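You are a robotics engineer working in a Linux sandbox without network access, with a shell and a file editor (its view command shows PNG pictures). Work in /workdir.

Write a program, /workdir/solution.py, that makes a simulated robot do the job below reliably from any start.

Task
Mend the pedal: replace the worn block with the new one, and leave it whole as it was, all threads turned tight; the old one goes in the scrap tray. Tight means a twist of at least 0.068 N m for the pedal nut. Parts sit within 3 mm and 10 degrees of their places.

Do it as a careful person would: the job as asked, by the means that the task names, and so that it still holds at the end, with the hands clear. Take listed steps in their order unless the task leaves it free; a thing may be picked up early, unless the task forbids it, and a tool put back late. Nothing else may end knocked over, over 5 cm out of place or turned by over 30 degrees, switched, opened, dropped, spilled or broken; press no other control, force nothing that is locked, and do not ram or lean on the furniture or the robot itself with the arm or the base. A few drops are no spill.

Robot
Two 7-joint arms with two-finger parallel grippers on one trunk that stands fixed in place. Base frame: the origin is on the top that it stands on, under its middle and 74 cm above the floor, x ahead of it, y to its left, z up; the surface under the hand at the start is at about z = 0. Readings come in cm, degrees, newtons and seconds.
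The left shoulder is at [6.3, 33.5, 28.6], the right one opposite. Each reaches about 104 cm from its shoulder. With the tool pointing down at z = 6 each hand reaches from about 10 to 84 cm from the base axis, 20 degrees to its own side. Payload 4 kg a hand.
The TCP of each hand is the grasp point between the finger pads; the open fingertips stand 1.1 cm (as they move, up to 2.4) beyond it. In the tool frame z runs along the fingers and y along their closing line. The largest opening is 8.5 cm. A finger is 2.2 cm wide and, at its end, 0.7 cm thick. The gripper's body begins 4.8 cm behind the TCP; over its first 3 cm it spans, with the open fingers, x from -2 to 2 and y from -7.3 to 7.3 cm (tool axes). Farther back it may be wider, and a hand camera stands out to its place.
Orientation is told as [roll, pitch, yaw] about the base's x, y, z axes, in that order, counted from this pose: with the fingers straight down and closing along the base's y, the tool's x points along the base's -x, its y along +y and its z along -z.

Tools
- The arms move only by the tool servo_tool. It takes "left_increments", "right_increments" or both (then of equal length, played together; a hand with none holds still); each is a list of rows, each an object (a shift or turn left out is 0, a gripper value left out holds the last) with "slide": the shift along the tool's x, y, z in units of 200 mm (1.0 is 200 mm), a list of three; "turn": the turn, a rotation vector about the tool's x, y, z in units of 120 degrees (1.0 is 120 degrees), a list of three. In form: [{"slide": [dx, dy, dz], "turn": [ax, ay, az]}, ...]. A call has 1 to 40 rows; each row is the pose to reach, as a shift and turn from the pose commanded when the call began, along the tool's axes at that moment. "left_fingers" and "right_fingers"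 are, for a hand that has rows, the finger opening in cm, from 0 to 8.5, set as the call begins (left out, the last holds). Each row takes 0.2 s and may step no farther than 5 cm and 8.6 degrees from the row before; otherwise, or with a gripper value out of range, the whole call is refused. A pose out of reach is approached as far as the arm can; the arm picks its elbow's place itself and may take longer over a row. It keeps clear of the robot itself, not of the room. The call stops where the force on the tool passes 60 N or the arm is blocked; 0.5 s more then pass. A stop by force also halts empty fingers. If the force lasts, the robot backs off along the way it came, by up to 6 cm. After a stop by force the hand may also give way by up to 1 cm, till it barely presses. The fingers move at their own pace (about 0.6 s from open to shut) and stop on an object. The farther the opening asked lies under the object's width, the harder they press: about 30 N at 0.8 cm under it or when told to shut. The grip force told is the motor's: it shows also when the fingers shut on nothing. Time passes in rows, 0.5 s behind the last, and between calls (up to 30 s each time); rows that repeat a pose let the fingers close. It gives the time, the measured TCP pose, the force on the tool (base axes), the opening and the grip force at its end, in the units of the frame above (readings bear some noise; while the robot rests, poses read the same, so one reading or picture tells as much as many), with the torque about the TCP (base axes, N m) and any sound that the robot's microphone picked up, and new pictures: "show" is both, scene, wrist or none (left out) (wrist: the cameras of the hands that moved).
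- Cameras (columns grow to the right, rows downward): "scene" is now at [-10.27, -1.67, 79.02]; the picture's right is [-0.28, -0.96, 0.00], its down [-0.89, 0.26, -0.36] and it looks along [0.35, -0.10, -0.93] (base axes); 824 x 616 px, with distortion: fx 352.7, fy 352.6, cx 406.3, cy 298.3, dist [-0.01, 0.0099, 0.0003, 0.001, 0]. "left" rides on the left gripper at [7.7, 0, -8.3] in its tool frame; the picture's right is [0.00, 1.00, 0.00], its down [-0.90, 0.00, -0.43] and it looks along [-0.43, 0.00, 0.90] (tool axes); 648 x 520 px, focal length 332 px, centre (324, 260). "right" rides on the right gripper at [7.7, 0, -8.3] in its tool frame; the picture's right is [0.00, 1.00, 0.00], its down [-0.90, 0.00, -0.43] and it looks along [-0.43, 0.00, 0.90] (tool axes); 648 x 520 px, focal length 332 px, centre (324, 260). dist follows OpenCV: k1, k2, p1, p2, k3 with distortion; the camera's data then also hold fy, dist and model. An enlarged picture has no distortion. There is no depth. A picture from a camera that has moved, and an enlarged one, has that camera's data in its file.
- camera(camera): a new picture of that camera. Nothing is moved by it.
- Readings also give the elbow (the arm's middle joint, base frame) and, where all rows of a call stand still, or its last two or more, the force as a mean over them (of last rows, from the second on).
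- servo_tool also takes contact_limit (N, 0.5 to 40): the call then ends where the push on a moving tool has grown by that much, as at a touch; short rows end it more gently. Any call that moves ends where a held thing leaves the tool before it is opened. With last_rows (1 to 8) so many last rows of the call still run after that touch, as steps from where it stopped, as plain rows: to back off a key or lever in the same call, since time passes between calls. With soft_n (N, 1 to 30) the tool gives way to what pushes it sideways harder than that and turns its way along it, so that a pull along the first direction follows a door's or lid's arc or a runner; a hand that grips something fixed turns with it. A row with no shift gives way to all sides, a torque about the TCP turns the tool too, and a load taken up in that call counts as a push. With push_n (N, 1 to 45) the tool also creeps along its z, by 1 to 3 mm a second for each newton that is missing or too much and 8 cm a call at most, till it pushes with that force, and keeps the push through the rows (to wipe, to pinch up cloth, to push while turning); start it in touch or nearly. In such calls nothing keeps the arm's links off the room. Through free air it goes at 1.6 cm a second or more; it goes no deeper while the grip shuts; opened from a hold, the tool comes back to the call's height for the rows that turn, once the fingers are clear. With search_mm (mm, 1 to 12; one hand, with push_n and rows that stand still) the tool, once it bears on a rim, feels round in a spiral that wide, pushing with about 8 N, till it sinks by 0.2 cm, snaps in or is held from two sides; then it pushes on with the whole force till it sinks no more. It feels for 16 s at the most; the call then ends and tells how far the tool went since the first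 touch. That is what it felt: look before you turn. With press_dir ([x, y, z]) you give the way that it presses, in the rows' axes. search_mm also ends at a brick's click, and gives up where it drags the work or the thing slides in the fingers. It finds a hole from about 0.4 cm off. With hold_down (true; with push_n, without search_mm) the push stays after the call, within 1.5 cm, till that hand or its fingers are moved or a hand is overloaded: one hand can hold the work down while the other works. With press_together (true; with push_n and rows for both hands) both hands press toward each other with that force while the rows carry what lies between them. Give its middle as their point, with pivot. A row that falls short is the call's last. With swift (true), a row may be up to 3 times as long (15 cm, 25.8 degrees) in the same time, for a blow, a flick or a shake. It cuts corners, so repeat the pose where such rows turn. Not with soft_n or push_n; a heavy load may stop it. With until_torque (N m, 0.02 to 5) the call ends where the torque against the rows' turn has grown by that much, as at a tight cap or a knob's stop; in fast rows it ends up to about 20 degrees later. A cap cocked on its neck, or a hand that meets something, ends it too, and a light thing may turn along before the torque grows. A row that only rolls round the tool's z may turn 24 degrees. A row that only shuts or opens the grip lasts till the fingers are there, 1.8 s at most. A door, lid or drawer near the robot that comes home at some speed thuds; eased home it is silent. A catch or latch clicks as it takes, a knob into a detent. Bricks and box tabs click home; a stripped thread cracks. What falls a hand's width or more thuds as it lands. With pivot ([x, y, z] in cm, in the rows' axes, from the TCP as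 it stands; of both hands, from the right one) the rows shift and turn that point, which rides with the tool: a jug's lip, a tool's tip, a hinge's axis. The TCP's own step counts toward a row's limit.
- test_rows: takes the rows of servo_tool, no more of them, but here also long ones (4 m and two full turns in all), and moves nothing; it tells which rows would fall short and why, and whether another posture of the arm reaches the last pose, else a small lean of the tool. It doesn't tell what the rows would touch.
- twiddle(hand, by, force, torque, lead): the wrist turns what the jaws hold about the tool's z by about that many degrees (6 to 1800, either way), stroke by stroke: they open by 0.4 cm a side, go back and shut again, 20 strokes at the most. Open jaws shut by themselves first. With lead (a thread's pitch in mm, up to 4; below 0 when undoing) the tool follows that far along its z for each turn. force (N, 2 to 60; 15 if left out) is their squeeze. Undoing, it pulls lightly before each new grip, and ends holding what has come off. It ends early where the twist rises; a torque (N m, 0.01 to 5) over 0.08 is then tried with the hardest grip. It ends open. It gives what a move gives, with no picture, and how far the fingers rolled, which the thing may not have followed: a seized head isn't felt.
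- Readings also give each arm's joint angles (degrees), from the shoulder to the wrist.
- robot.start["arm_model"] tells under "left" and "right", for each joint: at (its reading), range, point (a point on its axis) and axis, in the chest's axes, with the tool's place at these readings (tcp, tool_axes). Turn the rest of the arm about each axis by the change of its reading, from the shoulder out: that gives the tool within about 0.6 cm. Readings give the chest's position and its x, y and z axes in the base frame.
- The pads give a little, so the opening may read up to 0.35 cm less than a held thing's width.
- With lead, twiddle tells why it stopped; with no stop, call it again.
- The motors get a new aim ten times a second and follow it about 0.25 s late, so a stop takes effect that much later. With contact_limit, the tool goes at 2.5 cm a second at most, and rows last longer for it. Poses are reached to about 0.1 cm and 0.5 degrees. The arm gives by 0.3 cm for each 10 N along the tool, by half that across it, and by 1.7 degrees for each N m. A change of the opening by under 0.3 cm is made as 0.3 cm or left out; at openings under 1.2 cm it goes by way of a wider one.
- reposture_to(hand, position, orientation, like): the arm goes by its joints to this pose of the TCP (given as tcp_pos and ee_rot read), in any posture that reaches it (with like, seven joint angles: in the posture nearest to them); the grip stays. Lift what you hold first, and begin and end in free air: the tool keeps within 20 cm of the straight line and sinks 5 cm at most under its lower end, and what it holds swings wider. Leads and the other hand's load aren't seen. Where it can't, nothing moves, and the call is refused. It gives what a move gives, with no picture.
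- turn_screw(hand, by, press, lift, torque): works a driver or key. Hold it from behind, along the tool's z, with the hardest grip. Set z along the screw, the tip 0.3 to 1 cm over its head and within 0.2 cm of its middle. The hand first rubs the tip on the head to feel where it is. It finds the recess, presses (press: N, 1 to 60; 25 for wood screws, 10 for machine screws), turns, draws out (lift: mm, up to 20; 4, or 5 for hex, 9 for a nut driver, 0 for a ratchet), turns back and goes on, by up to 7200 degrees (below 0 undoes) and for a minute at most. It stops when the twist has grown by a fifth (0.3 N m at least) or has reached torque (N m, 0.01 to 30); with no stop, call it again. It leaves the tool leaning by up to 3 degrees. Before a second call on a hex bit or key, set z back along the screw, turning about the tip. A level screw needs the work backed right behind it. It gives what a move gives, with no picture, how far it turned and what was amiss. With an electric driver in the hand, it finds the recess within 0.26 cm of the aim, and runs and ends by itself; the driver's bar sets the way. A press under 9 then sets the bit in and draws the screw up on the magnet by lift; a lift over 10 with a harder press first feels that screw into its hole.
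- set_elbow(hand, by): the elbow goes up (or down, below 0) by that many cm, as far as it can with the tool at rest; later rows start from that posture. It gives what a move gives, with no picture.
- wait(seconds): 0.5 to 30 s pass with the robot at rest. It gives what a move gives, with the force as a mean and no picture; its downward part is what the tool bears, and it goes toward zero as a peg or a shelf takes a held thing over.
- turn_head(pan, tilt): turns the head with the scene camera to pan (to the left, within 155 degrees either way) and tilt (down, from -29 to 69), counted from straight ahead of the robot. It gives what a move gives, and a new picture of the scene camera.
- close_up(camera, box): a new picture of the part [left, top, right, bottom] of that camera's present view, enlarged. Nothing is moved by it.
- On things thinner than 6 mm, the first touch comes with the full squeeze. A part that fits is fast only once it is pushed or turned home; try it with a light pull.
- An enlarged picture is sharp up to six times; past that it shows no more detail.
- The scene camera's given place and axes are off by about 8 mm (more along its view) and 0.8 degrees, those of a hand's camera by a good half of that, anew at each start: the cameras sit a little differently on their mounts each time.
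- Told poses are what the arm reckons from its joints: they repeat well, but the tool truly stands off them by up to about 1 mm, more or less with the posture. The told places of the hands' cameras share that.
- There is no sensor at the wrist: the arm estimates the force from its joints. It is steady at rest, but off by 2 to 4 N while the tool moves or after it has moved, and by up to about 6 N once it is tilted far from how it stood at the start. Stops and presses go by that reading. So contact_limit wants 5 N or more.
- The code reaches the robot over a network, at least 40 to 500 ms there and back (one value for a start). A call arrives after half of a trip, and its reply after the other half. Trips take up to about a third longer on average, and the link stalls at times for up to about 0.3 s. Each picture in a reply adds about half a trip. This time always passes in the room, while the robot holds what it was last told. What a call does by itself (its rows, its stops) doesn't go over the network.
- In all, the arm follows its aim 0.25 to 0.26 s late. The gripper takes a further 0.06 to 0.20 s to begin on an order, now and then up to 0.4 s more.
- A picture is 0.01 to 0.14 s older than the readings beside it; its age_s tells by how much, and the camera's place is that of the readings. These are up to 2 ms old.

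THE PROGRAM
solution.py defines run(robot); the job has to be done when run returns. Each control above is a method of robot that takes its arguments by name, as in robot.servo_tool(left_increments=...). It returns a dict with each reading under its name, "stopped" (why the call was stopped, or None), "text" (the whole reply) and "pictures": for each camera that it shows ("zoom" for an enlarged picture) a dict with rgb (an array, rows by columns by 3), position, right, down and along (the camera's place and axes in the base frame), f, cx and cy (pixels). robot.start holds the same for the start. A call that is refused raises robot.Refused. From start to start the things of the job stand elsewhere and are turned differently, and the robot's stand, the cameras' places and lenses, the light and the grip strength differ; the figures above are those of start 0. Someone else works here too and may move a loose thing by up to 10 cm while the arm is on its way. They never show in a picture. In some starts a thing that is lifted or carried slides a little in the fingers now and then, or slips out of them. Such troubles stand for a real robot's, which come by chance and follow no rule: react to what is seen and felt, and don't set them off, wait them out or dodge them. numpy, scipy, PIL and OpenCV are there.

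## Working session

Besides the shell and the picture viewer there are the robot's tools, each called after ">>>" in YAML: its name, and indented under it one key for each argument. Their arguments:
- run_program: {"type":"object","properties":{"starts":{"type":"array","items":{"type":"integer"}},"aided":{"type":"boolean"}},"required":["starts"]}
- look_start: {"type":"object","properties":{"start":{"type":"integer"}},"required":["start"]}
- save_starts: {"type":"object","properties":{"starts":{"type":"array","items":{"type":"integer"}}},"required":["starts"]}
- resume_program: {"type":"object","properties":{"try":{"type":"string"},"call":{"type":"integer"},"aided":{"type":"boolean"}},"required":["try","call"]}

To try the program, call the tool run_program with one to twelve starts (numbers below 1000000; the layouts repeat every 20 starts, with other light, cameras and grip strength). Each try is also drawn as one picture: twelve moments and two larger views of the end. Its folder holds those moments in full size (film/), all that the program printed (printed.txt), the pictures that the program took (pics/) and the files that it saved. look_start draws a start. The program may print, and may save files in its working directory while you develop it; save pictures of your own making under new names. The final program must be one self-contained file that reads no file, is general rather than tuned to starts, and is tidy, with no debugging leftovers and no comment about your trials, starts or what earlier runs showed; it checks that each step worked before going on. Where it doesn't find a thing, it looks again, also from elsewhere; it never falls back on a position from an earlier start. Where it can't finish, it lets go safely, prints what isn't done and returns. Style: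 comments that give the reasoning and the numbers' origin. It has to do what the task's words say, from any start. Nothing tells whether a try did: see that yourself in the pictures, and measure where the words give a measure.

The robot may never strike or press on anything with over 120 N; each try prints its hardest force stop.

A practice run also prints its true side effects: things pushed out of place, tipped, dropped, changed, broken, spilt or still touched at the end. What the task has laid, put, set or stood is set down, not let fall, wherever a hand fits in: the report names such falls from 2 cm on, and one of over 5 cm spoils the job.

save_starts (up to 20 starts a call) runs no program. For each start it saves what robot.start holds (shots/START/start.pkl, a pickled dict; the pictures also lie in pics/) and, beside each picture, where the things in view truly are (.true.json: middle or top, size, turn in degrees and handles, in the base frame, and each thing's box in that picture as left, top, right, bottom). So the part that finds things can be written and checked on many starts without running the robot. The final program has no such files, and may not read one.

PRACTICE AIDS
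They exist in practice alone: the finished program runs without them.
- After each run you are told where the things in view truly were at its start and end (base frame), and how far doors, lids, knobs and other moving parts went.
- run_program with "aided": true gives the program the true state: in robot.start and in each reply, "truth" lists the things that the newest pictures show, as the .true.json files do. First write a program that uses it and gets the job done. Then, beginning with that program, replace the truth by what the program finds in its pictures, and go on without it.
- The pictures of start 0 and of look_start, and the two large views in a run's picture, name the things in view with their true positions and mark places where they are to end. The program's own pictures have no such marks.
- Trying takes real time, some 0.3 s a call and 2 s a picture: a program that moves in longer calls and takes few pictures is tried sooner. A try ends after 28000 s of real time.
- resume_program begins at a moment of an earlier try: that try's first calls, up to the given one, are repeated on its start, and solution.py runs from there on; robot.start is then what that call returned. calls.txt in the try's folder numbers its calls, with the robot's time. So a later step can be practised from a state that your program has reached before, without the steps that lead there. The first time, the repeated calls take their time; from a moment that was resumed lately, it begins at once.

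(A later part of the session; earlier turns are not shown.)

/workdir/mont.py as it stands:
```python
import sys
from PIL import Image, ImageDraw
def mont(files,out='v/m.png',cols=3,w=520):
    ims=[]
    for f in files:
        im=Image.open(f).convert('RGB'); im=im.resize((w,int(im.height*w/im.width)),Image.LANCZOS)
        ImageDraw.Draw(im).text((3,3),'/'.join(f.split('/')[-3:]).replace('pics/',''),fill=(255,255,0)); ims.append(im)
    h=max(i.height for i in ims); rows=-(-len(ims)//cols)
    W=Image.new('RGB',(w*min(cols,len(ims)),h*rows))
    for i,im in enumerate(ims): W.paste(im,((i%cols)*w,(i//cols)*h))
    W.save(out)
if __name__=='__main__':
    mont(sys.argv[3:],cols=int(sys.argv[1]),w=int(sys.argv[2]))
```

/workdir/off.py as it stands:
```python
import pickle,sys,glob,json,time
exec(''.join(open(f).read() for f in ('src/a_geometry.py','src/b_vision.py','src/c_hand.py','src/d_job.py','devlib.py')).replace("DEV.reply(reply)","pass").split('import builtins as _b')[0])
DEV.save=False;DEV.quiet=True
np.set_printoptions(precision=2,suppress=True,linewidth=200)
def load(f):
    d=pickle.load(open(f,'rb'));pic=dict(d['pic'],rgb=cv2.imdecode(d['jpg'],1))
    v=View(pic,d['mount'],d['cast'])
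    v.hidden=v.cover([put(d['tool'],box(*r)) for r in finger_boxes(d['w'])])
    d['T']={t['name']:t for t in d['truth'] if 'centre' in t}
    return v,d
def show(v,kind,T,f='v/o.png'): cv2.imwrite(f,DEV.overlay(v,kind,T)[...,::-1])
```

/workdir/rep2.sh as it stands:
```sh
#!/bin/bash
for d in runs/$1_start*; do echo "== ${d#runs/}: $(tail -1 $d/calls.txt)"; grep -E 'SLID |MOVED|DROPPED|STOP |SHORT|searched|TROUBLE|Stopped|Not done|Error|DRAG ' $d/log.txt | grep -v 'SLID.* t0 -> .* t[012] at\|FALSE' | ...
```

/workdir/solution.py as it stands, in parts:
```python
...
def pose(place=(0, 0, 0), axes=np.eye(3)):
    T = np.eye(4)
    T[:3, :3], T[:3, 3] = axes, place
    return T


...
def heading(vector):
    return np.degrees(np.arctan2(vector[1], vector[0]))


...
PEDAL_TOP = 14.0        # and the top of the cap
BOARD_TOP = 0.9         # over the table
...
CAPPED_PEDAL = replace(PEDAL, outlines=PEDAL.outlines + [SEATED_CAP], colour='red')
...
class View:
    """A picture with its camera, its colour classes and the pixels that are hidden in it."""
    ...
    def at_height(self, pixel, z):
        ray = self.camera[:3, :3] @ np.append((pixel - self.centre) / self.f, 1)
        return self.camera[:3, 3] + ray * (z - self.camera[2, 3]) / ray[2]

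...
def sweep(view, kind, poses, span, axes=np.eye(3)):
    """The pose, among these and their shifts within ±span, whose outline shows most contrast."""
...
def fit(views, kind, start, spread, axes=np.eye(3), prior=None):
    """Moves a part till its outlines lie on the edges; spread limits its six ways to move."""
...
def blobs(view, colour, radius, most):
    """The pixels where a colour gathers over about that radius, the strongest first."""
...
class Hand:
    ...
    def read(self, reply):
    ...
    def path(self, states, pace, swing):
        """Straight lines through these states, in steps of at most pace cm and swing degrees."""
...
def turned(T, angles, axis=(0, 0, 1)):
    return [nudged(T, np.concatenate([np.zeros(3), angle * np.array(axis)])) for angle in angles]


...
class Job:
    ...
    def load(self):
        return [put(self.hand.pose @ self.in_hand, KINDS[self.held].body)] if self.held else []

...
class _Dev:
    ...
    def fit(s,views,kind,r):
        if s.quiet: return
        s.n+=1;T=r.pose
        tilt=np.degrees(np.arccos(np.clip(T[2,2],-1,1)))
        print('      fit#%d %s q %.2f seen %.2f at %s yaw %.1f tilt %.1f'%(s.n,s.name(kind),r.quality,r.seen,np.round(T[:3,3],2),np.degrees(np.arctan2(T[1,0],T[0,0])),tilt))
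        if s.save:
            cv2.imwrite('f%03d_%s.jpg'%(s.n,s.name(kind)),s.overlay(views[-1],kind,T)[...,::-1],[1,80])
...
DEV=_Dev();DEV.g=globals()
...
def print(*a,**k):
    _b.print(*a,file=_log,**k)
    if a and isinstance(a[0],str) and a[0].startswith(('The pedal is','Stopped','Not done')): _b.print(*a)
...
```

>>> run_program:
  starts: [152,153,154,155,156,157,158,159,160,161,162,163]
  aided: true

```text
start 152: the program ran to its end; ended at 973 s after 451 calls; force stops 0; side effects: none; picture: runs/061_start152/film.png
truly, at the start (base frame, cm): rubber block middle [28.5, 16.3, 9.4], turned -90.0 degrees; new block middle [27.1, 20.8, 4.7], turned -97.0 degrees; end plate middle [28.5, 13.0, 13.3], turned -90.0 degrees; pedal nut middle [28.5, 16.3, 14.0], turned -90.0 degrees; pedal nut middle [28.5, 9.7, 14.0], turned -90.0 degrees; pedal cap middle [28.5, 13.0, 14.2], turned -90.0 degrees; worn block middle [28.5, 9.7, 9.4], turned -90.0 degrees; ped scrap top [28.0, -3.5, 1.3], turned -90.0 degrees; pedal leaflet middle [55.0, 5.1, 13.3], turned -81.0 degrees; scrap tray middle [28.0, -3.5, 2.3], turned -90.0 degrees; pedal body middle [28.5, 13.0, 7.5], turned -90.0 degrees
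truly, at the end (base frame, cm): rubber block middle [28.6, 16.4, 9.4], turned -90.0 degrees; new block middle [28.6, 9.7, 9.4], turned -90.0 degrees; end plate middle [28.6, 13.1, 13.3], turned -90.0 degrees; pedal nut middle [28.6, 16.4, 14.0], turned 69.0 degrees; pedal nut middle [28.6, 9.8, 14.0], turned 117.0 degrees; pedal cap middle [28.6, 13.1, 14.2], turned -76.0 degrees; worn block middle [27.9, -3.4, 5.1], turned -90.0 degrees; ped scrap top [28.0, -3.5, 1.3], turned -90.0 degrees; pedal body middle [28.6, 13.1, 7.5], turned -90.0 degrees; pedal leaflet middle [55.0, 5.1, 13.3], turned -81.0 degrees; pedal board middle [28.0, 13.0, 0.8], turned -90.0 degrees; scrap tray middle [28.0, -3.5, 2.3], turned -90.0 degrees
The pedal is mended.

start 153: the program ran to its end; ended at 978 s after 454 calls; force stops 0; side effects: none; picture: runs/061_start153/film.png
truly, at the start (base frame, cm): rubber block middle [28.5, 11.3, 9.4], turned -90.0 degrees; new block middle [36.4, 25.0, 4.7], turned -55.0 degrees; end plate middle [28.5, 8.0, 13.3], turned -90.0 degrees; pedal nut middle [28.5, 11.3, 14.0], turned -90.0 degrees; pedal nut middle [28.5, 4.7, 14.0], turned -90.0 degrees; pedal cap middle [28.5, 8.0, 14.2], turned -90.0 degrees; worn block middle [28.5, 4.7, 9.4], turned -90.0 degrees; ped scrap top [28.0, -8.5, 1.3], turned -90.0 degrees; pedal leaflet middle [51.1, 2.9, 13.3], turned -92.0 degrees; scrap tray middle [28.0, -8.5, 2.3], turned -90.0 degrees; pedal body middle [28.5, 8.0, 7.5], turned -90.0 degrees; pedal board middle [28.0, 8.0, 0.8], turned -90.0 degrees
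truly, at the end (base frame, cm): rubber block middle [28.7, 11.2, 9.4], turned -90.0 degrees; new block middle [28.7, 4.6, 9.4], turned 0.0 degrees; end plate middle [28.8, 7.9, 13.3], turned -90.0 degrees; pedal nut middle [28.8, 11.2, 14.0], turned 58.0 degrees; pedal nut middle [28.8, 4.6, 14.0], turned 95.0 degrees; pedal cap middle [28.8, 7.9, 14.2], turned -76.0 degrees; worn block middle [28.1, -8.4, 5.1], turned -90.0 degrees; ped scrap top [28.1, -8.5, 1.3], turned -90.0 degrees; pedal leaflet middle [51.1, 2.9, 13.3], turned -92.0 degrees; pedal body middle [28.8, 7.9, 7.5], turned -90.0 degrees; pedal board middle [28.1, 8.0, 0.8], turned -90.0 degrees; scrap tray middle [28.1, -8.5, 2.3], turned -90.0 degrees
The pedal is mended.

start 154: the program ran to its end; ended at 1261 s after 557 calls; force stops 0; side effects: none; picture: runs/061_start154/film.png
truly, at the start (base frame, cm): rubber block middle [23.5, 16.3, 9.4], turned -90.0 degrees; new block middle [24.5, 31.4, 4.7], turned 66.0 degrees; end plate middle [23.5, 13.0, 13.3], turned -90.0 degrees; pedal nut middle [23.5, 16.3, 14.0], turned -90.0 degrees; pedal nut middle [23.5, 9.7, 14.0], turned -90.0 degrees; pedal cap middle [23.5, 13.0, 14.2], turned -90.0 degrees; worn block middle [23.5, 9.7, 9.4], turned -90.0 degrees; ped scrap top [23.0, -3.5, 1.3], turned -90.0 degrees; pedal leaflet middle [50.4, 8.5, 13.3], turned -98.0 degrees; pedal body middle [23.5, 13.0, 7.5], turned -90.0 degrees; scrap tray middle [23.0, -3.5, 2.3], turned -90.0 degrees; pedal board middle [23.0, 13.0, 0.8], turned -90.0 degrees
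truly, at the end (base frame, cm): rubber block middle [23.5, 16.1, 9.4], turned -92.0 degrees; new block middle [23.3, 9.5, 9.4], turned 88.0 degrees; end plate middle [23.4, 12.8, 13.3], turned -92.0 degrees; pedal nut middle [23.5, 16.1, 14.0], turned 24.0 degrees; pedal nut middle [23.3, 9.5, 14.0], turned -165.0 degrees; pedal cap middle [23.4, 12.8, 14.2], turned -168.0 degrees; worn block middle [23.0, -3.2, 5.1], turned -90.0 degrees; ped scrap top [23.0, -3.5, 1.3], turned -90.0 degrees; pedal body middle [23.4, 12.8, 7.5], turned -92.0 degrees; pedal leaflet middle [50.4, 8.5, 13.3], turned -98.0 degrees; pedal board middle [23.0, 13.0, 0.8], turned -90.0 degrees; scrap tray middle [23.0, -3.5, 2.3], turned -90.0 degrees
The pedal is mended.

start 155: the program ran to its end; ended at 972 s after 452 calls; force stops 0; side effects: none; picture: runs/061_start155/film.png
truly, at the start (base frame, cm): rubber block middle [28.5, 6.3, 9.4], turned -90.0 degrees; new block middle [34.6, 21.9, 4.7], turned 76.0 degrees; end plate middle [28.5, 3.0, 13.3], turned -90.0 degrees; pedal nut middle [28.5, 6.3, 14.0], turned -90.0 degrees; pedal nut middle [28.5, -0.3, 14.0], turned -90.0 degrees; pedal cap middle [28.5, 3.0, 14.2], turned -90.0 degrees; worn block middle [28.5, -0.3, 9.4], turned -90.0 degrees; ped scrap top [28.0, -13.5, 1.3], turned -90.0 degrees; pedal leaflet middle [51.8, 8.1, 13.3], turned -89.0 degrees; scrap tray middle [28.0, -13.5, 2.3], turned -90.0 degrees; pedal body middle [28.5, 3.0, 7.5], turned -90.0 degrees; pedal board middle [28.0, 3.0, 0.8], turned -90.0 degrees
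truly, at the end (base frame, cm): rubber block middle [28.6, 6.3, 9.4], turned -90.0 degrees; new block middle [28.7, -0.3, 9.4], turned 90.0 degrees; end plate middle [28.7, 3.0, 13.3], turned -90.0 degrees; pedal nut middle [28.6, 6.3, 14.0], turned -120.0 degrees; pedal nut middle [28.6, -0.3, 14.0], turned 11.0 degrees; pedal cap middle [28.6, 3.0, 14.2], turned -74.0 degrees; worn block middle [28.2, -13.4, 5.1], turned -180.0 degrees; ped scrap top [28.1, -13.4, 1.3], turned -90.0 degrees; pedal leaflet middle [51.8, 8.1, 13.3], turned -89.0 degrees; pedal body middle [28.6, 3.0, 7.5], turned -90.0 degrees; pedal board middle [28.1, 3.1, 0.8], turned -90.0 degrees; scrap tray middle [28.1, -13.4, 2.3], turned -90.0 degrees
The pedal is mended.

start 156: the program ran to its end; ended at 985 s after 456 calls; force stops 0; side effects: none; picture: runs/061_start156/film.png
truly, at the start (base frame, cm): rubber block middle [23.5, 1.3, 9.4], turned -90.0 degrees; new block middle [30.7, -4.2, 4.7], turned 109.0 degrees; end plate middle [23.5, -2.0, 13.3], turned -90.0 degrees; pedal nut middle [23.5, 1.3, 14.0], turned -90.0 degrees; pedal nut middle [23.5, -5.3, 14.0], turned -90.0 degrees; pedal cap middle [23.5, -2.0, 14.2], turned -90.0 degrees; worn block middle [23.5, -5.3, 9.4], turned -90.0 degrees; ped scrap top [23.0, -18.5, 1.3], turned -90.0 degrees; pedal leaflet middle [48.2, -5.8, 13.3], turned -90.0 degrees; scrap tray middle [23.0, -18.5, 2.3], turned -90.0 degrees; pedal body middle [23.5, -2.0, 7.5], turned -90.0 degrees; pedal board middle [23.0, -2.0, 0.8], turned -90.0 degrees
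truly, at the end (base frame, cm): rubber block middle [23.6, 1.2, 9.4], turned -91.0 degrees; new block middle [23.6, -5.4, 9.4], turned 179.0 degrees; end plate middle [23.6, -2.1, 13.3], turned -90.0 degrees; pedal nut middle [23.6, 1.2, 14.0], turned -178.0 degrees; pedal nut middle [23.6, -5.4, 14.0], turned -3.0 degrees; pedal cap middle [23.6, -2.1, 14.2], turned -161.0 degrees; worn block middle [25.7, -16.0, 5.1], turned -180.0 degrees; ped scrap top [23.0, -18.5, 1.3], turned -90.0 degrees; pedal body middle [23.6, -2.1, 7.5], turned -90.0 degrees; pedal leaflet middle [48.2, -5.8, 13.3], turned -90.0 degrees; pedal board middle [23.0, -2.0, 0.8], turned -90.0 degrees; scrap tray middle [23.0, -18.5, 2.3], turned -90.0 degrees
The pedal is mended.

start 157: the program ran to its end; ended at 906 s after 441 calls; force stops 0; side effects: none; picture: runs/061_start157/film.png
truly, at the start (base frame, cm): rubber block middle [28.5, 6.3, 9.4], turned -90.0 degrees; new block middle [31.7, 19.4, 4.7], turned 78.0 degrees; end plate middle [28.5, 3.0, 13.3], turned -90.0 degrees; pedal nut middle [28.5, 6.3, 14.0], turned -90.0 degrees; pedal nut middle [28.5, -0.3, 14.0], turned -90.0 degrees; pedal cap middle [28.5, 3.0, 14.2], turned -90.0 degrees; worn block middle [28.5, -0.3, 9.4], turned -90.0 degrees; ped scrap top [25.9, -10.0, 1.3], turned -89.0 degrees; pedal leaflet middle [55.6, -6.3, 13.3], turned -90.0 degrees; pedal body middle [28.5, 3.0, 7.5], turned -90.0 degrees; pedal board middle [28.0, 3.0, 0.8], turned -90.0 degrees; scrap tray middle [25.9, -10.0, 2.3], turned -89.0 degrees
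truly, at the end (base frame, cm): rubber block middle [28.6, 6.5, 9.4], turned -90.0 degrees; new block middle [28.6, -0.1, 9.4], turned 90.0 degrees; end plate middle [28.6, 3.2, 13.3], turned -90.0 degrees; pedal nut middle [28.6, 6.5, 14.0], turned -133.0 degrees; pedal nut middle [28.6, -0.1, 14.0], turned -89.0 degrees; pedal cap middle [28.6, 3.2, 14.2], turned -90.0 degrees; worn block middle [26.0, -9.8, 5.1], turned -89.0 degrees; ped scrap top [25.9, -9.9, 1.3], turned -89.0 degrees; pedal body middle [28.6, 3.2, 7.5], turned -90.0 degrees; pedal board middle [28.0, 3.1, 0.8], turned -90.0 degrees; pedal leaflet middle [55.6, -6.3, 13.3], turned -90.0 degrees; scrap tray middle [25.9, -9.9, 2.3], turned -89.0 degrees
The pedal is mended.

start 158: the program ran to its end; ended at 988 s after 445 calls; force stops 0; side effects: none; picture: runs/061_start158/film.png
truly, at the start (base frame, cm): rubber block middle [23.5, 16.3, 9.4], turned -90.0 degrees; new block middle [29.0, 33.6, 4.7], turned -61.0 degrees; end plate middle [23.5, 13.0, 13.3], turned -90.0 degrees; pedal nut middle [23.5, 16.3, 14.0], turned -90.0 degrees; pedal nut middle [23.5, 9.7, 14.0], turned -90.0 degrees; pedal cap middle [23.5, 13.0, 14.2], turned -90.0 degrees; worn block middle [23.5, 9.7, 9.4], turned -90.0 degrees; ped scrap top [23.0, -3.5, 1.3], turned -90.0 degrees; pedal leaflet middle [48.0, 8.4, 13.3], turned -96.0 degrees; scrap tray middle [23.0, -3.5, 2.3], turned -90.0 degrees; pedal body middle [23.5, 13.0, 7.5], turned -90.0 degrees; pedal board middle [23.0, 13.0, 0.8], turned -90.0 degrees
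truly, at the end (base frame, cm): rubber block middle [23.3, 16.3, 9.4], turned -90.0 degrees; new block middle [23.3, 9.7, 9.4], turned -1.0 degrees; end plate middle [23.3, 13.0, 13.3], turned -90.0 degrees; pedal nut middle [23.3, 16.3, 14.0], turned 72.0 degrees; pedal nut middle [23.3, 9.7, 14.0], turned 2.0 degrees; pedal cap middle [23.3, 13.0, 14.2], turned -39.0 degrees; worn block middle [23.0, -3.4, 5.1], turned -90.0 degrees; ped scrap top [22.9, -3.5, 1.3], turned -90.0 degrees; pedal body middle [23.3, 13.0, 7.5], turned -90.0 degrees; pedal leaflet middle [48.0, 8.4, 13.3], turned -96.0 degrees; pedal board middle [22.9, 13.0, 0.8], turned -90.0 degrees; scrap tray middle [22.9, -3.5, 2.3], turned -90.0 degrees
The pedal is mended.

start 159: the program ran to its end; ended at 1062 s after 522 calls; force stops 0; side effects: none; picture: runs/061_start159/film.png
truly, at the start (base frame, cm): rubber block middle [28.5, 11.3, 9.4], turned -90.0 degrees; new block middle [29.9, 16.7, 4.7], turned -134.0 degrees; end plate middle [28.5, 8.0, 13.3], turned -90.0 degrees; pedal nut middle [28.5, 11.3, 14.0], turned -90.0 degrees; pedal nut middle [28.5, 4.7, 14.0], turned -90.0 degrees; pedal cap middle [28.5, 8.0, 14.2], turned -90.0 degrees; worn block middle [28.5, 4.7, 9.4], turned -90.0 degrees; ped scrap top [28.0, -8.5, 1.3], turned -90.0 degrees; pedal leaflet middle [49.4, 9.8, 13.3], turned -89.0 degrees; scrap tray middle [28.0, -8.5, 2.3], turned -90.0 degrees; pedal body middle [28.5, 8.0, 7.5], turned -90.0 degrees; pedal board middle [28.0, 8.0, 0.8], turned -90.0 degrees
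truly, at the end (base frame, cm): rubber block middle [28.8, 11.7, 9.4], turned -90.0 degrees; new block middle [28.7, 5.1, 9.4], turned -90.0 degrees; end plate middle [28.8, 8.3, 13.3], turned -90.0 degrees; pedal nut middle [28.8, 11.6, 14.0], turned -125.0 degrees; pedal nut middle [28.8, 5.0, 14.0], turned -21.0 degrees; pedal cap middle [28.8, 8.3, 14.2], turned -36.0 degrees; worn block middle [28.2, -8.2, 5.1], turned -90.0 degrees; ped scrap top [28.1, -8.3, 1.3], turned -90.0 degrees; pedal leaflet middle [49.4, 9.8, 13.3], turned -89.0 degrees; pedal body middle [28.8, 8.3, 7.5], turned -90.0 degrees; pedal board middle [28.1, 8.2, 0.8], turned -90.0 degrees; scrap tray middle [28.1, -8.3, 2.3], turned -90.0 degrees
The pedal is mended.

start 160: the program ran to its end; ended at 32 s after 10 calls; force stops 0; side effects: none; picture: runs/061_start160/film.png
truly, at the start (base frame, cm): rubber block middle [23.5, 11.3, 9.4], turned -90.0 degrees; new block middle [31.2, 9.4, 4.7], turned -78.0 degrees; end plate middle [23.5, 8.0, 13.3], turned -90.0 degrees; pedal nut middle [23.5, 11.3, 14.0], turned -90.0 degrees; pedal nut middle [23.5, 4.7, 14.0], turned -90.0 degrees; pedal cap middle [23.5, 8.0, 14.2], turned -90.0 degrees; worn block middle [23.5, 4.7, 9.4], turned -90.0 degrees; ped scrap top [23.0, -8.5, 1.3], turned -90.0 degrees; pedal leaflet middle [51.1, 2.3, 13.3], turned -91.0 degrees; pedal body middle [23.5, 8.0, 7.5], turned -90.0 degrees; scrap tray middle [23.0, -8.5, 2.3], turned -90.0 degrees; pedal board middle [23.0, 8.0, 0.8], turned -90.0 degrees
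truly, at the end (base frame, cm): rubber block middle [23.5, 11.3, 9.4], turned -90.0 degrees; new block middle [31.2, 9.4, 4.7], turned -78.0 degrees; end plate middle [23.5, 8.0, 13.3], turned -90.0 degrees; pedal nut middle [23.5, 11.3, 14.0], turned -90.0 degrees; pedal nut middle [23.5, 4.7, 14.0], turned -90.0 degrees; pedal cap middle [23.5, 8.0, 14.2], turned -90.0 degrees; worn block middle [23.5, 4.7, 9.4], turned -90.0 degrees; ped scrap top [23.0, -8.5, 1.3], turned -90.0 degrees; pedal body middle [23.5, 8.0, 7.5], turned -90.0 degrees; pedal leaflet middle [51.1, 2.3, 13.3], turned -91.0 degrees; pedal board middle [23.0, 8.0, 0.8], turned -90.0 degrees; scrap tray middle [23.0, -8.5, 2.3], turned -90.0 degrees
Stopped: the pedal could not be measured.
Not done: strip the cap, strip the first nut, strip the second nut, strip the end plate, scrap the worn block, refit the new block, refit the end plate, refit the first nut, refit the second nut, refit the cap, the last check.

start 161: the program ran to its end; ended at 985 s after 448 calls; force stops 0; side effects: none; picture: runs/061_start161/film.png
truly, at the start (base frame, cm): rubber block middle [23.5, 16.3, 9.4], turned -90.0 degrees; new block middle [23.5, 21.4, 4.7], turned 31.0 degrees; end plate middle [23.5, 13.0, 13.3], turned -90.0 degrees; pedal nut middle [23.5, 16.3, 14.0], turned -90.0 degrees; pedal nut middle [23.5, 9.7, 14.0], turned -90.0 degrees; pedal cap middle [23.5, 13.0, 14.2], turned -90.0 degrees; worn block middle [23.5, 9.7, 9.4], turned -90.0 degrees; ped scrap top [23.0, -3.5, 1.3], turned -90.0 degrees; pedal leaflet middle [48.8, 11.6, 13.3], turned -98.0 degrees; scrap tray middle [23.0, -3.5, 2.3], turned -90.0 degrees; pedal body middle [23.5, 13.0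, 7.5], turned -90.0 degrees; pedal board middle [23.0, 13.0, 0.8], turned -90.0 degrees
truly, at the end (base frame, cm): rubber block middle [23.6, 16.5, 9.4], turned -90.0 degrees; new block middle [23.5, 9.9, 9.4], turned -1.0 degrees; end plate middle [23.5, 13.2, 13.3], turned -90.0 degrees; pedal nut middle [23.6, 16.5, 14.0], turned -33.0 degrees; pedal nut middle [23.5, 9.9, 14.0], turned 64.0 degrees; pedal cap middle [23.5, 13.2, 14.2], turned -91.0 degrees; worn block middle [23.0, -3.3, 5.1], turned -91.0 degrees; ped scrap top [23.0, -3.4, 1.3], turned -90.0 degrees; pedal body middle [23.5, 13.2, 7.5], turned -90.0 degrees; pedal leaflet middle [48.8, 11.6, 13.3], turned -98.0 degrees; pedal board middle [23.0, 13.1, 0.8], turned -90.0 degrees; scrap tray middle [23.0, -3.4, 2.3], turned -90.0 degrees
The pedal is mended.

start 162: the program ran to its end; ended at 1080 s after 443 calls; force stops 0; side effects: none; picture: runs/061_start162/film.png
truly, at the start (base frame, cm): rubber block middle [28.5, 6.3, 9.4], turned -90.0 degrees; new block middle [35.2, 3.7, 4.7], turned 100.0 degrees; end plate middle [28.5, 3.0, 13.3], turned -90.0 degrees; pedal nut middle [28.5, 6.3, 14.0], turned -90.0 degrees; pedal nut middle [28.5, -0.3, 14.0], turned -90.0 degrees; pedal cap middle [28.5, 3.0, 14.2], turned -90.0 degrees; worn block middle [28.5, -0.3, 9.4], turned -90.0 degrees; ped scrap top [28.0, -13.5, 1.3], turned -90.0 degrees; scrap tray middle [28.0, -13.5, 2.3], turned -90.0 degrees; pedal leaflet middle [53.2, 8.8, 13.3], turned -100.0 degrees; pedal body middle [28.5, 3.0, 7.5], turned -90.0 degrees; pedal board middle [28.0, 3.0, 0.8], turned -90.0 degrees
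truly, at the end (base frame, cm): rubber block middle [28.6, 6.5, 9.4], turned -90.0 degrees; new block middle [28.6, -0.1, 9.4], turned -180.0 degrees; end plate middle [28.6, 3.2, 13.3], turned -90.0 degrees; pedal nut middle [28.6, 6.5, 14.0], turned -120.0 degrees; pedal nut middle [28.6, -0.1, 14.0], turned -84.0 degrees; pedal cap middle [28.6, 3.2, 14.2], turned -151.0 degrees; worn block middle [28.3, -13.4, 5.1], turned -180.0 degrees; ped scrap top [28.0, -13.4, 1.3], turned -90.0 degrees; pedal body middle [28.6, 3.2, 7.5], turned -90.0 degrees; pedal leaflet middle [53.2, 8.8, 13.3], turned -100.0 degrees; pedal board middle [28.0, 3.1, 0.8], turned -90.0 degrees; scrap tray middle [28.0, -13.4, 2.3], turned -90.0 degrees
The pedal is mended.

start 163: the program ran to its end; ended at 1092 s after 500 calls; force stops 0; side effects: none; picture: runs/061_start163/film.png
truly, at the start (base frame, cm): rubber block middle [23.5, 11.3, 9.4], turned -90.0 degrees; new block middle [21.2, 27.8, 4.7], turned -34.0 degrees; end plate middle [23.5, 8.0, 13.3], turned -90.0 degrees; pedal nut middle [23.5, 11.3, 14.0], turned -90.0 degrees; pedal nut middle [23.5, 4.7, 14.0], turned -90.0 degrees; pedal cap middle [23.5, 8.0, 14.2], turned -90.0 degrees; worn block middle [23.5, 4.7, 9.4], turned -90.0 degrees; ped scrap top [23.0, -8.5, 1.3], turned -90.0 degrees; pedal leaflet middle [48.8, 5.2, 13.3], turned -91.0 degrees; scrap tray middle [23.0, -8.5, 2.3], turned -90.0 degrees; pedal body middle [23.5, 8.0, 7.5], turned -90.0 degrees; pedal board middle [23.0, 8.0, 0.8], turned -90.0 degrees
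truly, at the end (base frame, cm): rubber block middle [23.5, 11.5, 9.4], turned -90.0 degrees; new block middle [23.5, 4.9, 9.4], turned 0.0 degrees; end plate middle [23.5, 8.1, 13.3], turned -90.0 degrees; pedal nut middle [23.5, 11.4, 14.0], turned 174.0 degrees; pedal nut middle [23.5, 4.8, 14.0], turned 51.0 degrees; pedal cap middle [23.5, 8.1, 14.2], turned 155.0 degrees; worn block middle [23.0, -8.3, 5.1], turned -90.0 degrees; ped scrap top [23.0, -8.4, 1.3], turned -90.0 degrees; pedal body middle [23.5, 8.1, 7.5], turned -90.0 degrees; pedal leaflet middle [48.8, 5.2, 13.3], turned -91.0 degrees; pedal board middle [23.0, 8.1, 0.8], turned -90.0 degrees; scrap tray middle [23.0, -8.4, 2.3], turned -90.0 degrees
The pedal is mended.
```

```bash
cd /workdir && cat runs/061_start160/calls.txt && cut -c1-220 runs/061_start160/log.txt | head -60; ls runs/061_start160 runs/061_start160/pics; cat devlib.py | head -120
```

```text
1 6.2 s servo_tool
2 22.2 s reposture_to
3 25.4 s servo_tool
4 25.5 s camera
5 27.0 s servo_tool
6 27.1 s camera
7 28.7 s servo_tool
8 28.7 s camera
9 30.9 s servo_tool
10 31.8 s servo_tool
      fit#1 CAPPED_PEDAL q 0.97 seen 0.62 at [23.69  7.63  0.9 ] yaw -0.1 tilt 0.3
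      fit#2 CAPPED_PEDAL q 0.46 seen 0.64 at [37.68 -9.1   1.84] yaw -20.8 tilt 0.7
      fit#3 CAPPED_PEDAL q 0.35 seen 0.67 at [40.35 15.65  0.67] yaw 44.4 tilt 0.2
      fit#4 CAPPED_PEDAL q 0.56 seen 0.66 at [45.7  13.09  0.46] yaw -1.6 tilt 0.0
      fit#5 CAPPED_PEDAL q 0.43 seen 0.64 at [45.18  3.96  0.89] yaw -1.4 tilt 0.4
   left parked [27.54 52.02 48.07] [-101.7, 33.2, -118.5, 75.3, 32.9, 117.7, 175.4] [-0.02, 54.79, 64.1]
      fit#6 CAPPED_PEDAL q 0.50 seen 0.80 at [22.92  7.56  1.39] yaw -75.2 tilt 0.8
      fit#7 CAPPED_PEDAL q 0.31 seen 0.59 at [39.81 -7.18  0.66] yaw -43.0 tilt 0.0
      fit#8 CAPPED_PEDAL q 0.21 seen 0.65 at [40.61 15.55  0.17] yaw 38.4 tilt 0.2
      fit#9 CAPPED_PEDAL q 0.23 seen 0.73 at [46.   13.32  0.14] yaw 4.9 tilt 0.3
      fit#10 CAPPED_PEDAL q 0.16 seen 0.66 at [45.57  4.95 -0.24] yaw 2.5 tilt 0.5
      fit#11 CAPPED_PEDAL q 0.50 seen 0.80 at [22.92  7.56  1.42] yaw -75.3 tilt 0.8
      fit#12 CAPPED_PEDAL q 0.31 seen 0.60 at [39.85 -7.19  0.63] yaw -33.8 tilt 0.0
      fit#13 CAPPED_PEDAL q 0.22 seen 0.65 at [40.64 15.55  0.17] yaw 39.6 tilt 0.2
      fit#14 CAPPED_PEDAL q 0.21 seen 0.73 at [46.12 13.33  0.07] yaw 7.6 tilt 0.2
      fit#15 CAPPED_PEDAL q 0.18 seen 0.66 at [45.46  4.42 -0.28] yaw 4.1 tilt 0.4
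      fit#16 CAPPED_PEDAL q 0.50 seen 0.80 at [22.93  7.56  1.4 ] yaw -75.2 tilt 0.9
      fit#17 CAPPED_PEDAL q 0.31 seen 0.60 at [39.84 -7.19  0.63] yaw -34.1 tilt 0.0
      fit#18 CAPPED_PEDAL q 0.22 seen 0.65 at [40.63 15.54  0.17] yaw 39.4 tilt 0.2
      fit#19 CAPPED_PEDAL q 0.21 seen 0.73 at [45.88 13.3   0.26] yaw 2.4 tilt 0.3
      fit#20 CAPPED_PEDAL q 0.16 seen 0.65 at [45.55  4.35 -0.29] yaw 1.8 tilt 0.5
   TROUBLE do <- run <run_path>.Failed: the pedal could not be measured
Stopped: the pedal could not be measured.
Not done: strip the cap, strip the first nut, strip the second nut, strip the end plate, scrap the worn block, refit the new block, refit the end plate, refit the first nut, refit the second nut, refit the cap, the last 
runs/061_start160:
calls.txt
f001_CAPPED_PEDAL.jpg
f002_CAPPED_PEDAL.jpg
f003_CAPPED_PEDAL.jpg
f004_CAPPED_PEDAL.jpg
f005_CAPPED_PEDAL.jpg
f006_CAPPED_PEDAL.jpg
f007_CAPPED_PEDAL.jpg
f008_CAPPED_PEDAL.jpg
f009_CAPPED_PEDAL.jpg
f010_CAPPED_PEDAL.jpg
f011_CAPPED_PEDAL.jpg
f012_CAPPED_PEDAL.jpg
f013_CAPPED_PEDAL.jpg
f014_CAPPED_PEDAL.jpg
f015_CAPPED_PEDAL.jpg
f016_CAPPED_PEDAL.jpg
f017_CAPPED_PEDAL.jpg
f018_CAPPED_PEDAL.jpg
f019_CAPPED_PEDAL.jpg
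f020_CAPPED_PEDAL.jpg
film
film.png
k001_f006.pkl
k002_f011.pkl
k003_f016.pkl
log.txt
pics
printed.txt
solution.py

runs/061_start160/pics:
000_left.json
000_left.png
000_right.json
000_right.png
000_scene.json
000_scene.png
006_right.json
006_right.png
008_right.json
008_right.png
011_right.json
011_right.png
import numpy as np, cv2, pickle
class _Dev:
    def __init__(s): s.n=0; s.job=None; s.save=True; s.truth={}; s.quiet=False
    def name(s,kind):
        for k,v in s.g.items():
            if v is kind: return k
        return 'kind'
    def overlay(s,view,kind,T):
        put=s.g['put']
        im=view.rgb.astype(np.uint8).copy()
        im[view.hidden>0.5]=(im[view.hidden>0.5]*0.75+[0,0,50]).astype(np.uint8)
        for o in kind.outlines:
            cv2.polylines(im,[cv2.convexHull((view.project(put(T,o.points))*16).astype(np.int32))],True,(0,255,0),1,cv2.LINE_AA,4)
        e=view.edges(kind,T,3);e=e[e[:,6]>0]
        px=view.project(put(T,e[:,:3]))-view.misses(e,T)[:,None]*e[:,3:5]
        for g in px: cv2.circle(im,tuple((g*16).astype(int)),18,(255,0,255),-1,cv2.LINE_AA,4)
        return im
    def fit(s,views,kind,r):
        if s.quiet: return
        s.n+=1;T=r.pose
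        tilt=np.degrees(np.arccos(np.clip(T[2,2],-1,1)))
        print('      fit#%d %s q %.2f seen %.2f at %s yaw %.1f tilt %.1f'%(s.n,s.name(kind),r.quality,r.seen,np.round(T[:3,3],2),np.degrees(np.arctan2(T[1,0],T[0,0])),tilt))
        if s.save:
            cv2.imwrite('f%03d_%s.jpg'%(s.n,s.name(kind)),s.overlay(views[-1],kind,T)[...,::-1],[1,80])
    def reply(s,rep):
        for t in rep.get('truth') or []:
            if t['name'] in('ped scrap',):continue
            s.truth.setdefault(t['name'],{})
        s.last=rep.get('truth') or getattr(s,'last',[])
    def tr(s,*names):
        return ' | '.join('%s %s y%d t%d'%(t['name'],t['centre'],t['yaw'],t['tilt']) for t in getattr(s,'last',[]) if 'centre' in t and any(n in t['name'] for n in names))
    def say(s,tag,*names):
        h=s.job.hand;r=h.reply
        print('[%6.1f] %s: p %s yaw %.1f tilt %.1f w %.2f F %s el %s  %s'%(r['clock'],tag,np.round(h.place,2),h.yaw,h.tilt,h.width,np.round(h.force,1),r['right_elbow'],s.tr(*names)))
DEV=_Dev();DEV.g=globals()
def _got(s,rep): s.reply(rep); return rep
def _keep(s,pic):
    s.k=getattr(s,'k',0)+1;j=s.job
    pickle.dump(dict(pic={k:v for k,v in pic.items() if k!='rgb'},jpg=cv2.imencode('.png',pic['rgb'])[1],tool=j.hand.pose,w=j.hand.width,mount=j.mount.copy(),cast=j.cast,pedal=j.pedal.copy(),held=j.held,in_hand=j.in_hand,lying=dict(j.lying),truth=getattr(s,'last',[]),fit=s.n+1),open('k%03d_f%03d.pkl'%(s.k,s.n+1),'wb'))
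def _rel(s,tool,T):
    L=np.linalg.inv(tool)@T;R=L[:3,:3]@np.diag([-1,1,-1.])
    return '%s rot %s'%(np.round(L[:3,3],2),np.round(Rotation.from_matrix(R).as_euler('ZYX',degrees=True)[::-1],1))
def _bare(s,view,pixels,marks):
    im=s.g['sample'](view.rgb,pixels).astype(np.uint8);im2=im.copy();im2[marks]=im2[marks]//2+np.uint8([100,0,100])
    s.b=getattr(s,'b',0)+1;cv2.imwrite('bare%d.png'%s.b,cv2.resize(np.vstack([im,im2])[...,::-1],None,fx=2,fy=2))
def _fail(s):
    import traceback;print(traceback.format_exc()[-900:])
    s.reply(s.job.robot.camera(camera='scene'));print(s.tr(''))
_Dev.got=_got;_Dev.keep=_keep;_Dev.rel=_rel;_Dev.bare=_bare;_Dev.fail=_fail

def _reply(s,rep):
    new=rep.get('truth') or []
    if not new: return
    s.last=new;j=s.job
    seen=s.__dict__.setdefault('seen',{});cnt={}
    for t in new:
        if 'centre' not in t: continue
        c=np.array(t['centre']);n=t['name']
        if n=='pedal nut' or (j and j.held and j.held.split()[-1] in n and n!='rubber block'): seen.pop(n,None);continue
        if n in seen and np.linalg.norm(seen[n]-c)>1.0 and 'clock' in rep: print('   MOVED %s %s -> %s y%d t%d at %.1f tcp %s'%(n,seen[n],c,t['yaw'],t['tilt'],rep['clock'],rep.get('right_tcp_pos')))
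        seen[n]=c
    if j and j.held and 'right_tcp_pos' in rep:
        key={'cap':'pedal cap'}.get(j.held,'pedal nut' if 'nut' in j.held else j.held)
        c=[t for t in new if t['name']==key]
        if c:
            t=min(c,key=lambda t:np.linalg.norm(np.array(t['centre'])-j.hand.place))
            L=s.g['put'](np.linalg.inv(j.hand.pose),t['centre'])
            if getattr(s,'grip',(None,))[0]==j.held and (np.linalg.norm(L-s.grip[1])>0.3 or abs(t['tilt']-s.grip[2])>2.5 and abs(j.hand.tilt)<2):
                print('   SLID %s %s t%d -> %s t%d at %.1f (held %.1f s)'%(j.held,np.round(s.grip[1],2),s.grip[2],np.round(L,2),t['tilt'],rep['clock'],rep['clock']-s.t0))
            if getattr(s,'grip',(None,))[0]!=j.held: s.t0=rep['clock']
            s.grip=(j.held,L,t['tilt'])
    elif j and not j.held: s.grip=(None,)
_Dev.reply=_reply
def _fail(s):
    import traceback;print(traceback.format_exc()[-500:])
    s.job.robot.wait(seconds=2);s.reply(s.job.robot.camera(camera='scene'));print(s.tr('block','plate','nut','cap'))
    s.end()
_Dev.fail=_fail

def _end(s): print(' '*3000+'.')
def _held_truth(s):
    j=s.job;key={'cap':'pedal cap'}.get(j.held,'pedal nut' if 'nut' in j.held else j.held)
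    c=[t for t in getattr(s,'last',[]) if t['name']==key]
    if not c: return ''
    t=min(c,key=lambda t:np.linalg.norm(np.array(t['centre'])-j.hand.place))
    L=s.g['put'](np.linalg.inv(j.hand.pose),t['centre']);L[2]+=s.g['KINDS'][j.held].height/2
    return '%s foot~%s t%d (hand tilt %.0f)'%(key,np.round(L,2),t['tilt'],j.hand.tilt)
_Dev.end=_end;_Dev.held_truth=_held_truth;_Dev.before=lambda s,hand,rows,options:None

def _trouble(s):
    import traceback;t=traceback.format_exc().split('\n');print('   TROUBLE',' <- '.join(l.split(' in ')[-1] for l in t[::-1] if l.strip().startswith('File')),t[-2])
_Dev.trouble=_trouble
import builtins as _b
_log=open('log.txt','w',buffering=1)
def print(*a,**k):
    _b.print(*a,file=_log,**k)
    if a and isinstance(a[0],str) and a[0].startswith(('The pedal is','Stopped','Not done')): _b.print(*a)
_Dev.end=lambda s:None
```

```bash
cd /workdir && ./rep2.sh 061 150 10
```

```text
== 061_start152: 451 973.1 s camera
   SLID new block [ 0.35 -0.05  4.41] t0 -> [ 0.38 -0.    4.36] t7 at 475.0 (held 3.9 s)
   SLID end plate [-0.03  0.01  2.2 ] t0 -> [0.02 0.05 2.2 ] t4 at 530.9 (held 9.5 s)
   SLID end plate [0.02 0.05 2.2 ] t4 -> [0.03 0.02 2.24] t1 at 533.1 (held 11.7 s)
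== 061_start153: 454 978.2 s camera
[ 500.5] searched new block: over home 4.01: p [28.71  4.7  17.71] yaw -89.6 tilt 0.0 w 2.31 F [-3.2  0.3  0.5] el [20.91, -20.41, 65.91]  rubber bloc
== 061_start154: 557 1260.5 s camera
[ 519.3] searched new block: over home 1.19: p [23.54  9.7  14.95] yaw -90.0 tilt -0.1 w 2.32 F [-2.2 -2.4  3.2] el [19.7, -15.47, 64.29]  rubber bloc
[ 523.8] searched new block: over home 0.54: p [23.53  9.72 14.3 ] yaw -90.0 tilt -0.2 w 2.32 F [-2.8 -1.4  4.4] el [20.0, -15.1, 64.0]  rubber block 
   SLID end plate [-0.06 -0.02  2.21] t1 -> [-0.25  0.39  2.48] t6 at 564.5 (held 12.1 s)
   SLID end plate [-0.25  0.38  2.48] t5 -> [-0.04  0.05  2.59] t1 at 583.2 (held 30.8 s)
[ 583.2] searched end plate: over home 0.42: p [23.28 13.13 15.99] yaw -87.5 tilt 0.1 w 1.99 F [-2.1  1.   6.7] el [20.11, -13.71, 63.2]  end plate [2
   STOP stopped in row 2 (right hand): it sank and bears again, or is held from two sides; the commanded pose is now the measured one
[ 591.8] searched end plate: over home 0.36: p [23.5  13.08 15.93] yaw -87.3 tilt 1.2 w 1.99 F [-1.   0.2  7.2] el [20.71, -14.29, 63.3]  end plate [2
   STOP stopped in row 6 (right hand): the held thing left the tool; the commanded pose is now the measured one
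[ 596.6] DROPPED end plate: p [23.5  13.2  18.06] yaw -87.3 tilt 1.5 w 0.00 F [-3.   0.   1.4] el [20.3, -15.09, 63.9]  
   SLID first nut [-0.02  0.04  2.02] t0 -> [-0.06 -0.07  2.01] t7 at 746.8 (held 8.2 s)
== 061_start155: 452 971.5 s camera
== 061_start156: 456 984.9 s camera
[ 489.1] searched new block: over home 0.81: p [23.63 -5.2  14.56] yaw -90.0 tilt 0.1 w 2.33 F [ 0.2 -0.6  1.8] el [23.4, -28.6, 66.59]  rubber block 
== 061_start157: 441 906.3 s camera
   STOP stopped in row 2 (right hand): it sank and bears again, or is held from two sides; the commanded pose is now the measured one
[ 460.4] searched new block: over home -0.10: p [28.57 -0.29 13.55] yaw -89.7 tilt -0.1 w 2.28 F [-0.9  0.1  0.2] el [22.0, -22.2, 66.0]  rubber block
== 061_start158: 445 988.0 s camera
== 061_start159: 522 1061.8 s camera
[ 470.3] searched new block: over home 3.68: p [28.63  4.95 17.5 ] yaw -89.8 tilt -1.3 w 2.28 F [-0.2 -3.3  4. ] el [21.31, -19.81, 65.52]  rubber blo
[ 474.1] searched new block: over home 3.19: p [28.64  4.97 17.01] yaw -89.8 tilt -1.2 w 2.28 F [-0.4 -4.4  5.4] el [21.48, -19.62, 65.39]  rubber blo
[ 540.8] searched new block: over home 3.56: p [28.67  5.1  17.42] yaw -90.3 tilt -1.3 w 2.28 F [-1.8 -5.   3.5] el [21.29, -19.6, 65.4]  rubber block
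[ 545.2] searched new block: over home 2.87: p [28.66  5.1  16.73] yaw -90.3 tilt -1.2 w 2.28 F [-1.4 -4.7  6.2] el [21.5, -19.4, 65.23]  rubber block
[ 609.0] searched new block: over home 1.72: p [28.71  4.96 15.49] yaw -89.8 tilt -0.7 w 2.36 F [-0.3 -1.8  2.3] el [22.11, -19.21, 64.89]  rubber blo
== 061_start160: 10 31.8 s servo_tool
   TROUBLE do <- run <run_path>.Failed: the pedal could not be measured
Stopped: the pedal could not be measured.
Not done: strip the cap, strip the first nut, strip the second nut, strip the end plate, scrap the worn block, refit the new block, refit the end plat
== 061_start161: 448 985.0 s camera
   SLID new block [ 0.34 -0.07  4.22] t0 -> [0.33 0.   4.29] t8 at 489.4 (held 3.9 s)
[ 505.7] searched new block: over home 0.27: p [23.52 10.01 14.03] yaw -89.9 tilt -8.1 w 2.31 F [-0.5  0.8  0. ] el [21.21, -11.89, 61.7]  rubber bloc
== 061_start162: 443 1079.8 s camera
== 061_start163: 500 1091.3 s camera
   MOVED pedal cap [30.  20.1  1.6] -> [26.6 15.8  1.6] y178 t0 at 941.3 tcp [29.99, 20.16, 5.99]
   SLID cap [-0.28  0.02  1.87] t0 -> [-0.17  0.06  1.85] t7 at 1023.2 (held 5.3 s)
```

```bash
cd /workdir && python3 mont.py 2 700 runs/061_start160/f006_CAPPED_PEDAL.jpg runs/061_start160/pics/006_right.png
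```

```text
(no output)
```

View /workdir/v/m.png

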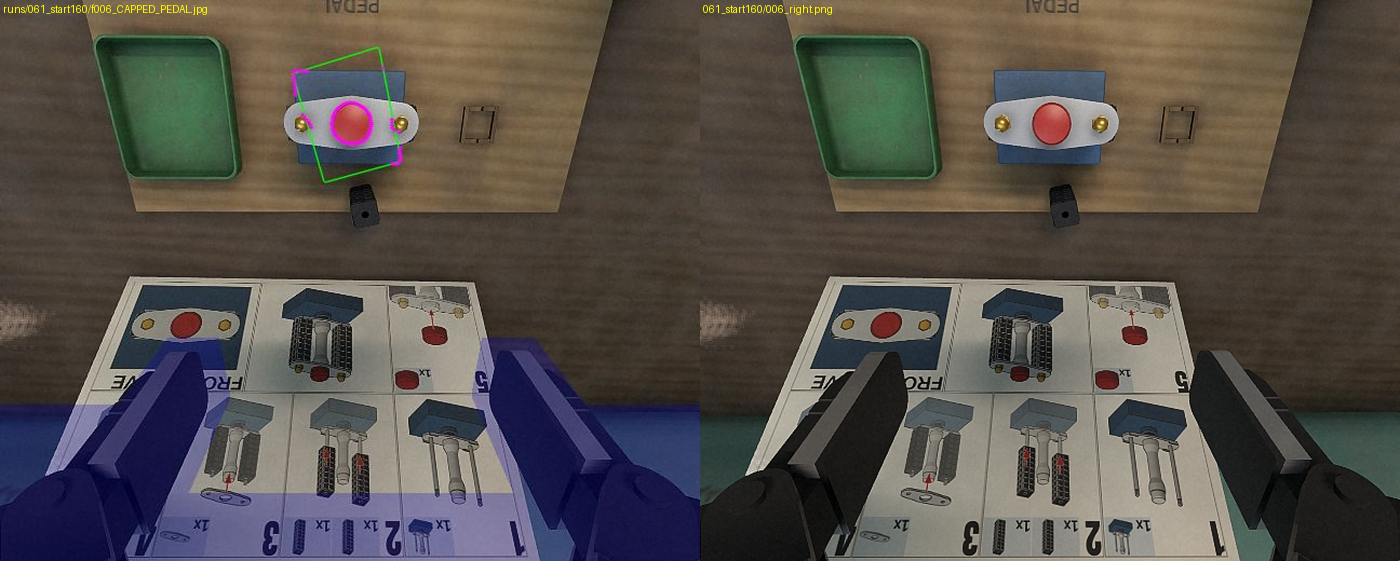

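```bash
cd /workdir && cat htest.py | head -30; cat > /tmp/p160.py <<'E'
import pickle,cv2,numpy as np,os,sys
os.chdir('/tmp'); sys.path.insert(0,'/workdir')
exec(open('/workdir/solution.py').read())
import builtins; print=builtins.print
DEV.quiet=True
k=pickle.load(open('/workdir/runs/061_start160/k001_f006.pkl','rb'))
pic=dict(k['pic'],rgb=cv2.imdecode(k['jpg'],1))
v=View(pic)
print(v.camera.round(2))
cv2.imwrite('/workdir/v/a.png',np.hstack([v.colours['blue'],v.colours['red']])*255)
radius = 1.3 * v.f / (v.camera[2, 3] - PEDAL_TOP)
px=blobs(v,'red',radius,12)[0]
x,y,_=v.at_height(px,BOARD_TOP+PEDAL_TOP-.5);print(x,y)
for yaw in range(-90,90,10):
    s=sweep(v,CAPPED_PEDAL,turned(pose((x,y,BOARD_TOP)),[yaw]),(1,1,0))
    r=fit([v],CAPPED_PEDAL,s,(1,1,1,1,1,10))
    print(yaw,s[:3,3].round(2),r.pose[:3,3].round(2),round(heading(r.pose[:3,0]),1),round(r.quality,2))
E
python3 /tmp/p160.py
```

```text
import sys
exec(open('off.py').read())
from multiprocessing import Pool
import builtins
def cases():
    out=[]
    for f in sorted(sum([glob.glob('runs/%s_start*/k*.pkl'%r) for r in sys.argv[1].split(',')],[])):
        if int(f.split('/k')[1].split('_')[0])>260: continue
        d=pickle.load(open(f,'rb'))
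        if d['held']!='end plate': continue
        P=d['pic']
        q=(put(d['tool'],d['in_hand'][:3,3])-P['position'])@np.column_stack([P[a] for a in ('right','down','along')])
        px=q[:2]/q[2]*P['f']+(P['cx'],P['cy'])
        t=[t for t in d['truth'] if t['name']=='end plate']
        if P['f']>340 and 200<px[1]<400 and t: out.append(f)
    return out
class FakeHand: pass
def one(f):
    v,d=load(f);t=d['T']['end plate']
    j=Job.__new__(Job);j.held='end plate';j.in_hand=d['in_hand'];j.square=True;j.hand=FakeHand();j.hand.pose=d['tool'];j.hand.tilt=0
    j.look=lambda *a:v;DEV.held_truth=lambda:'';DEV.rel=lambda *a:'';q=[];DEV.fit=lambda views,kind,r:q.append(round(r.quality,2))
    ok=j.see_held();T=d['tool']@j.in_hand
    return f,ok,t['tilt'],round(np.degrees(np.arccos(T[2,2])),1),round(np.degrees(np.arcsin(j.in_hand[1,2])),1),q
if __name__=='__main__':
    fs=cases();P=builtins.print;builtins.print=lambda *a,**k:None
    with Pool(2) as p: res=p.map(one,fs)
    P(len(res))
    for r in res:
        if not r[1] or r[2]>2 or len(r[5])>1: P(r)
[[ 0.    0.9   0.43 21.94]
 [ 1.   -0.   -0.    7.65]
 [-0.    0.43 -0.9  41.36]
 [ 0.    0.    0.    1.  ]]
22.949743939141637 7.749775120367444
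-90 [22.95  7.75  0.9 ] [22.92  7.59  1.36] -75.7 0.48
-80 [22.95  7.75  0.9 ] [22.92  7.56  1.39] -75.2 0.5
-70 [22.95  7.75  0.9 ] [22.95  7.56  1.36] -74.5 0.51
-60 [22.95  7.75  0.9 ] [22.91  7.64  1.12] -68.4 0.43
-50 [22.95  7.75  0.9 ] [22.98  7.93  1.44] -44.7 0.43
-40 [22.95  7.75  0.9 ] [22.78  7.71  1.53] -35.8 0.44
-30 [22.95  7.75  0.9 ] [23.13  7.66  1.37] -30.3 0.48
-20 [22.95  7.75  0.9 ] [22.92  7.56  1.59] -0.3 0.88
-10 [22.95  7.75  0.9 ] [22.93  7.58  1.57] -0.1 0.9
0 [22.95  7.75  0.9 ] [22.92  7.57  1.58] -0.0 0.89
10 [22.95  7.75  0.9 ] [22.93  7.58  1.57] -0.1 0.9
20 [22.95  7.75  0.9 ] [23.03  7.8   1.25] 22.0 0.45
30 [22.95  7.75  0.9 ] [23.09  7.93  1.36] 29.2 0.46
40 [22.95  7.75  0.9 ] [22.78  7.77  1.55] 36.5 0.43
50 [22.95  7.75  0.9 ] [23.05  7.62  1.39] 44.6 0.45
60 [22.95  7.75  0.9 ] [22.87  7.68  1.04] 63.8 0.43
70 [22.95  7.75  0.9 ] [22.91  7.68  1.52] 73.5 0.48
80 [22.95  7.75  0.9 ] [22.97  7.79  1.3 ] 76.3 0.46[ WARN:0@0.959] global loadsave.cpp:1063 imwrite_ Unsupported depth image for selected encoder is fallbacked to CV_8U.
```

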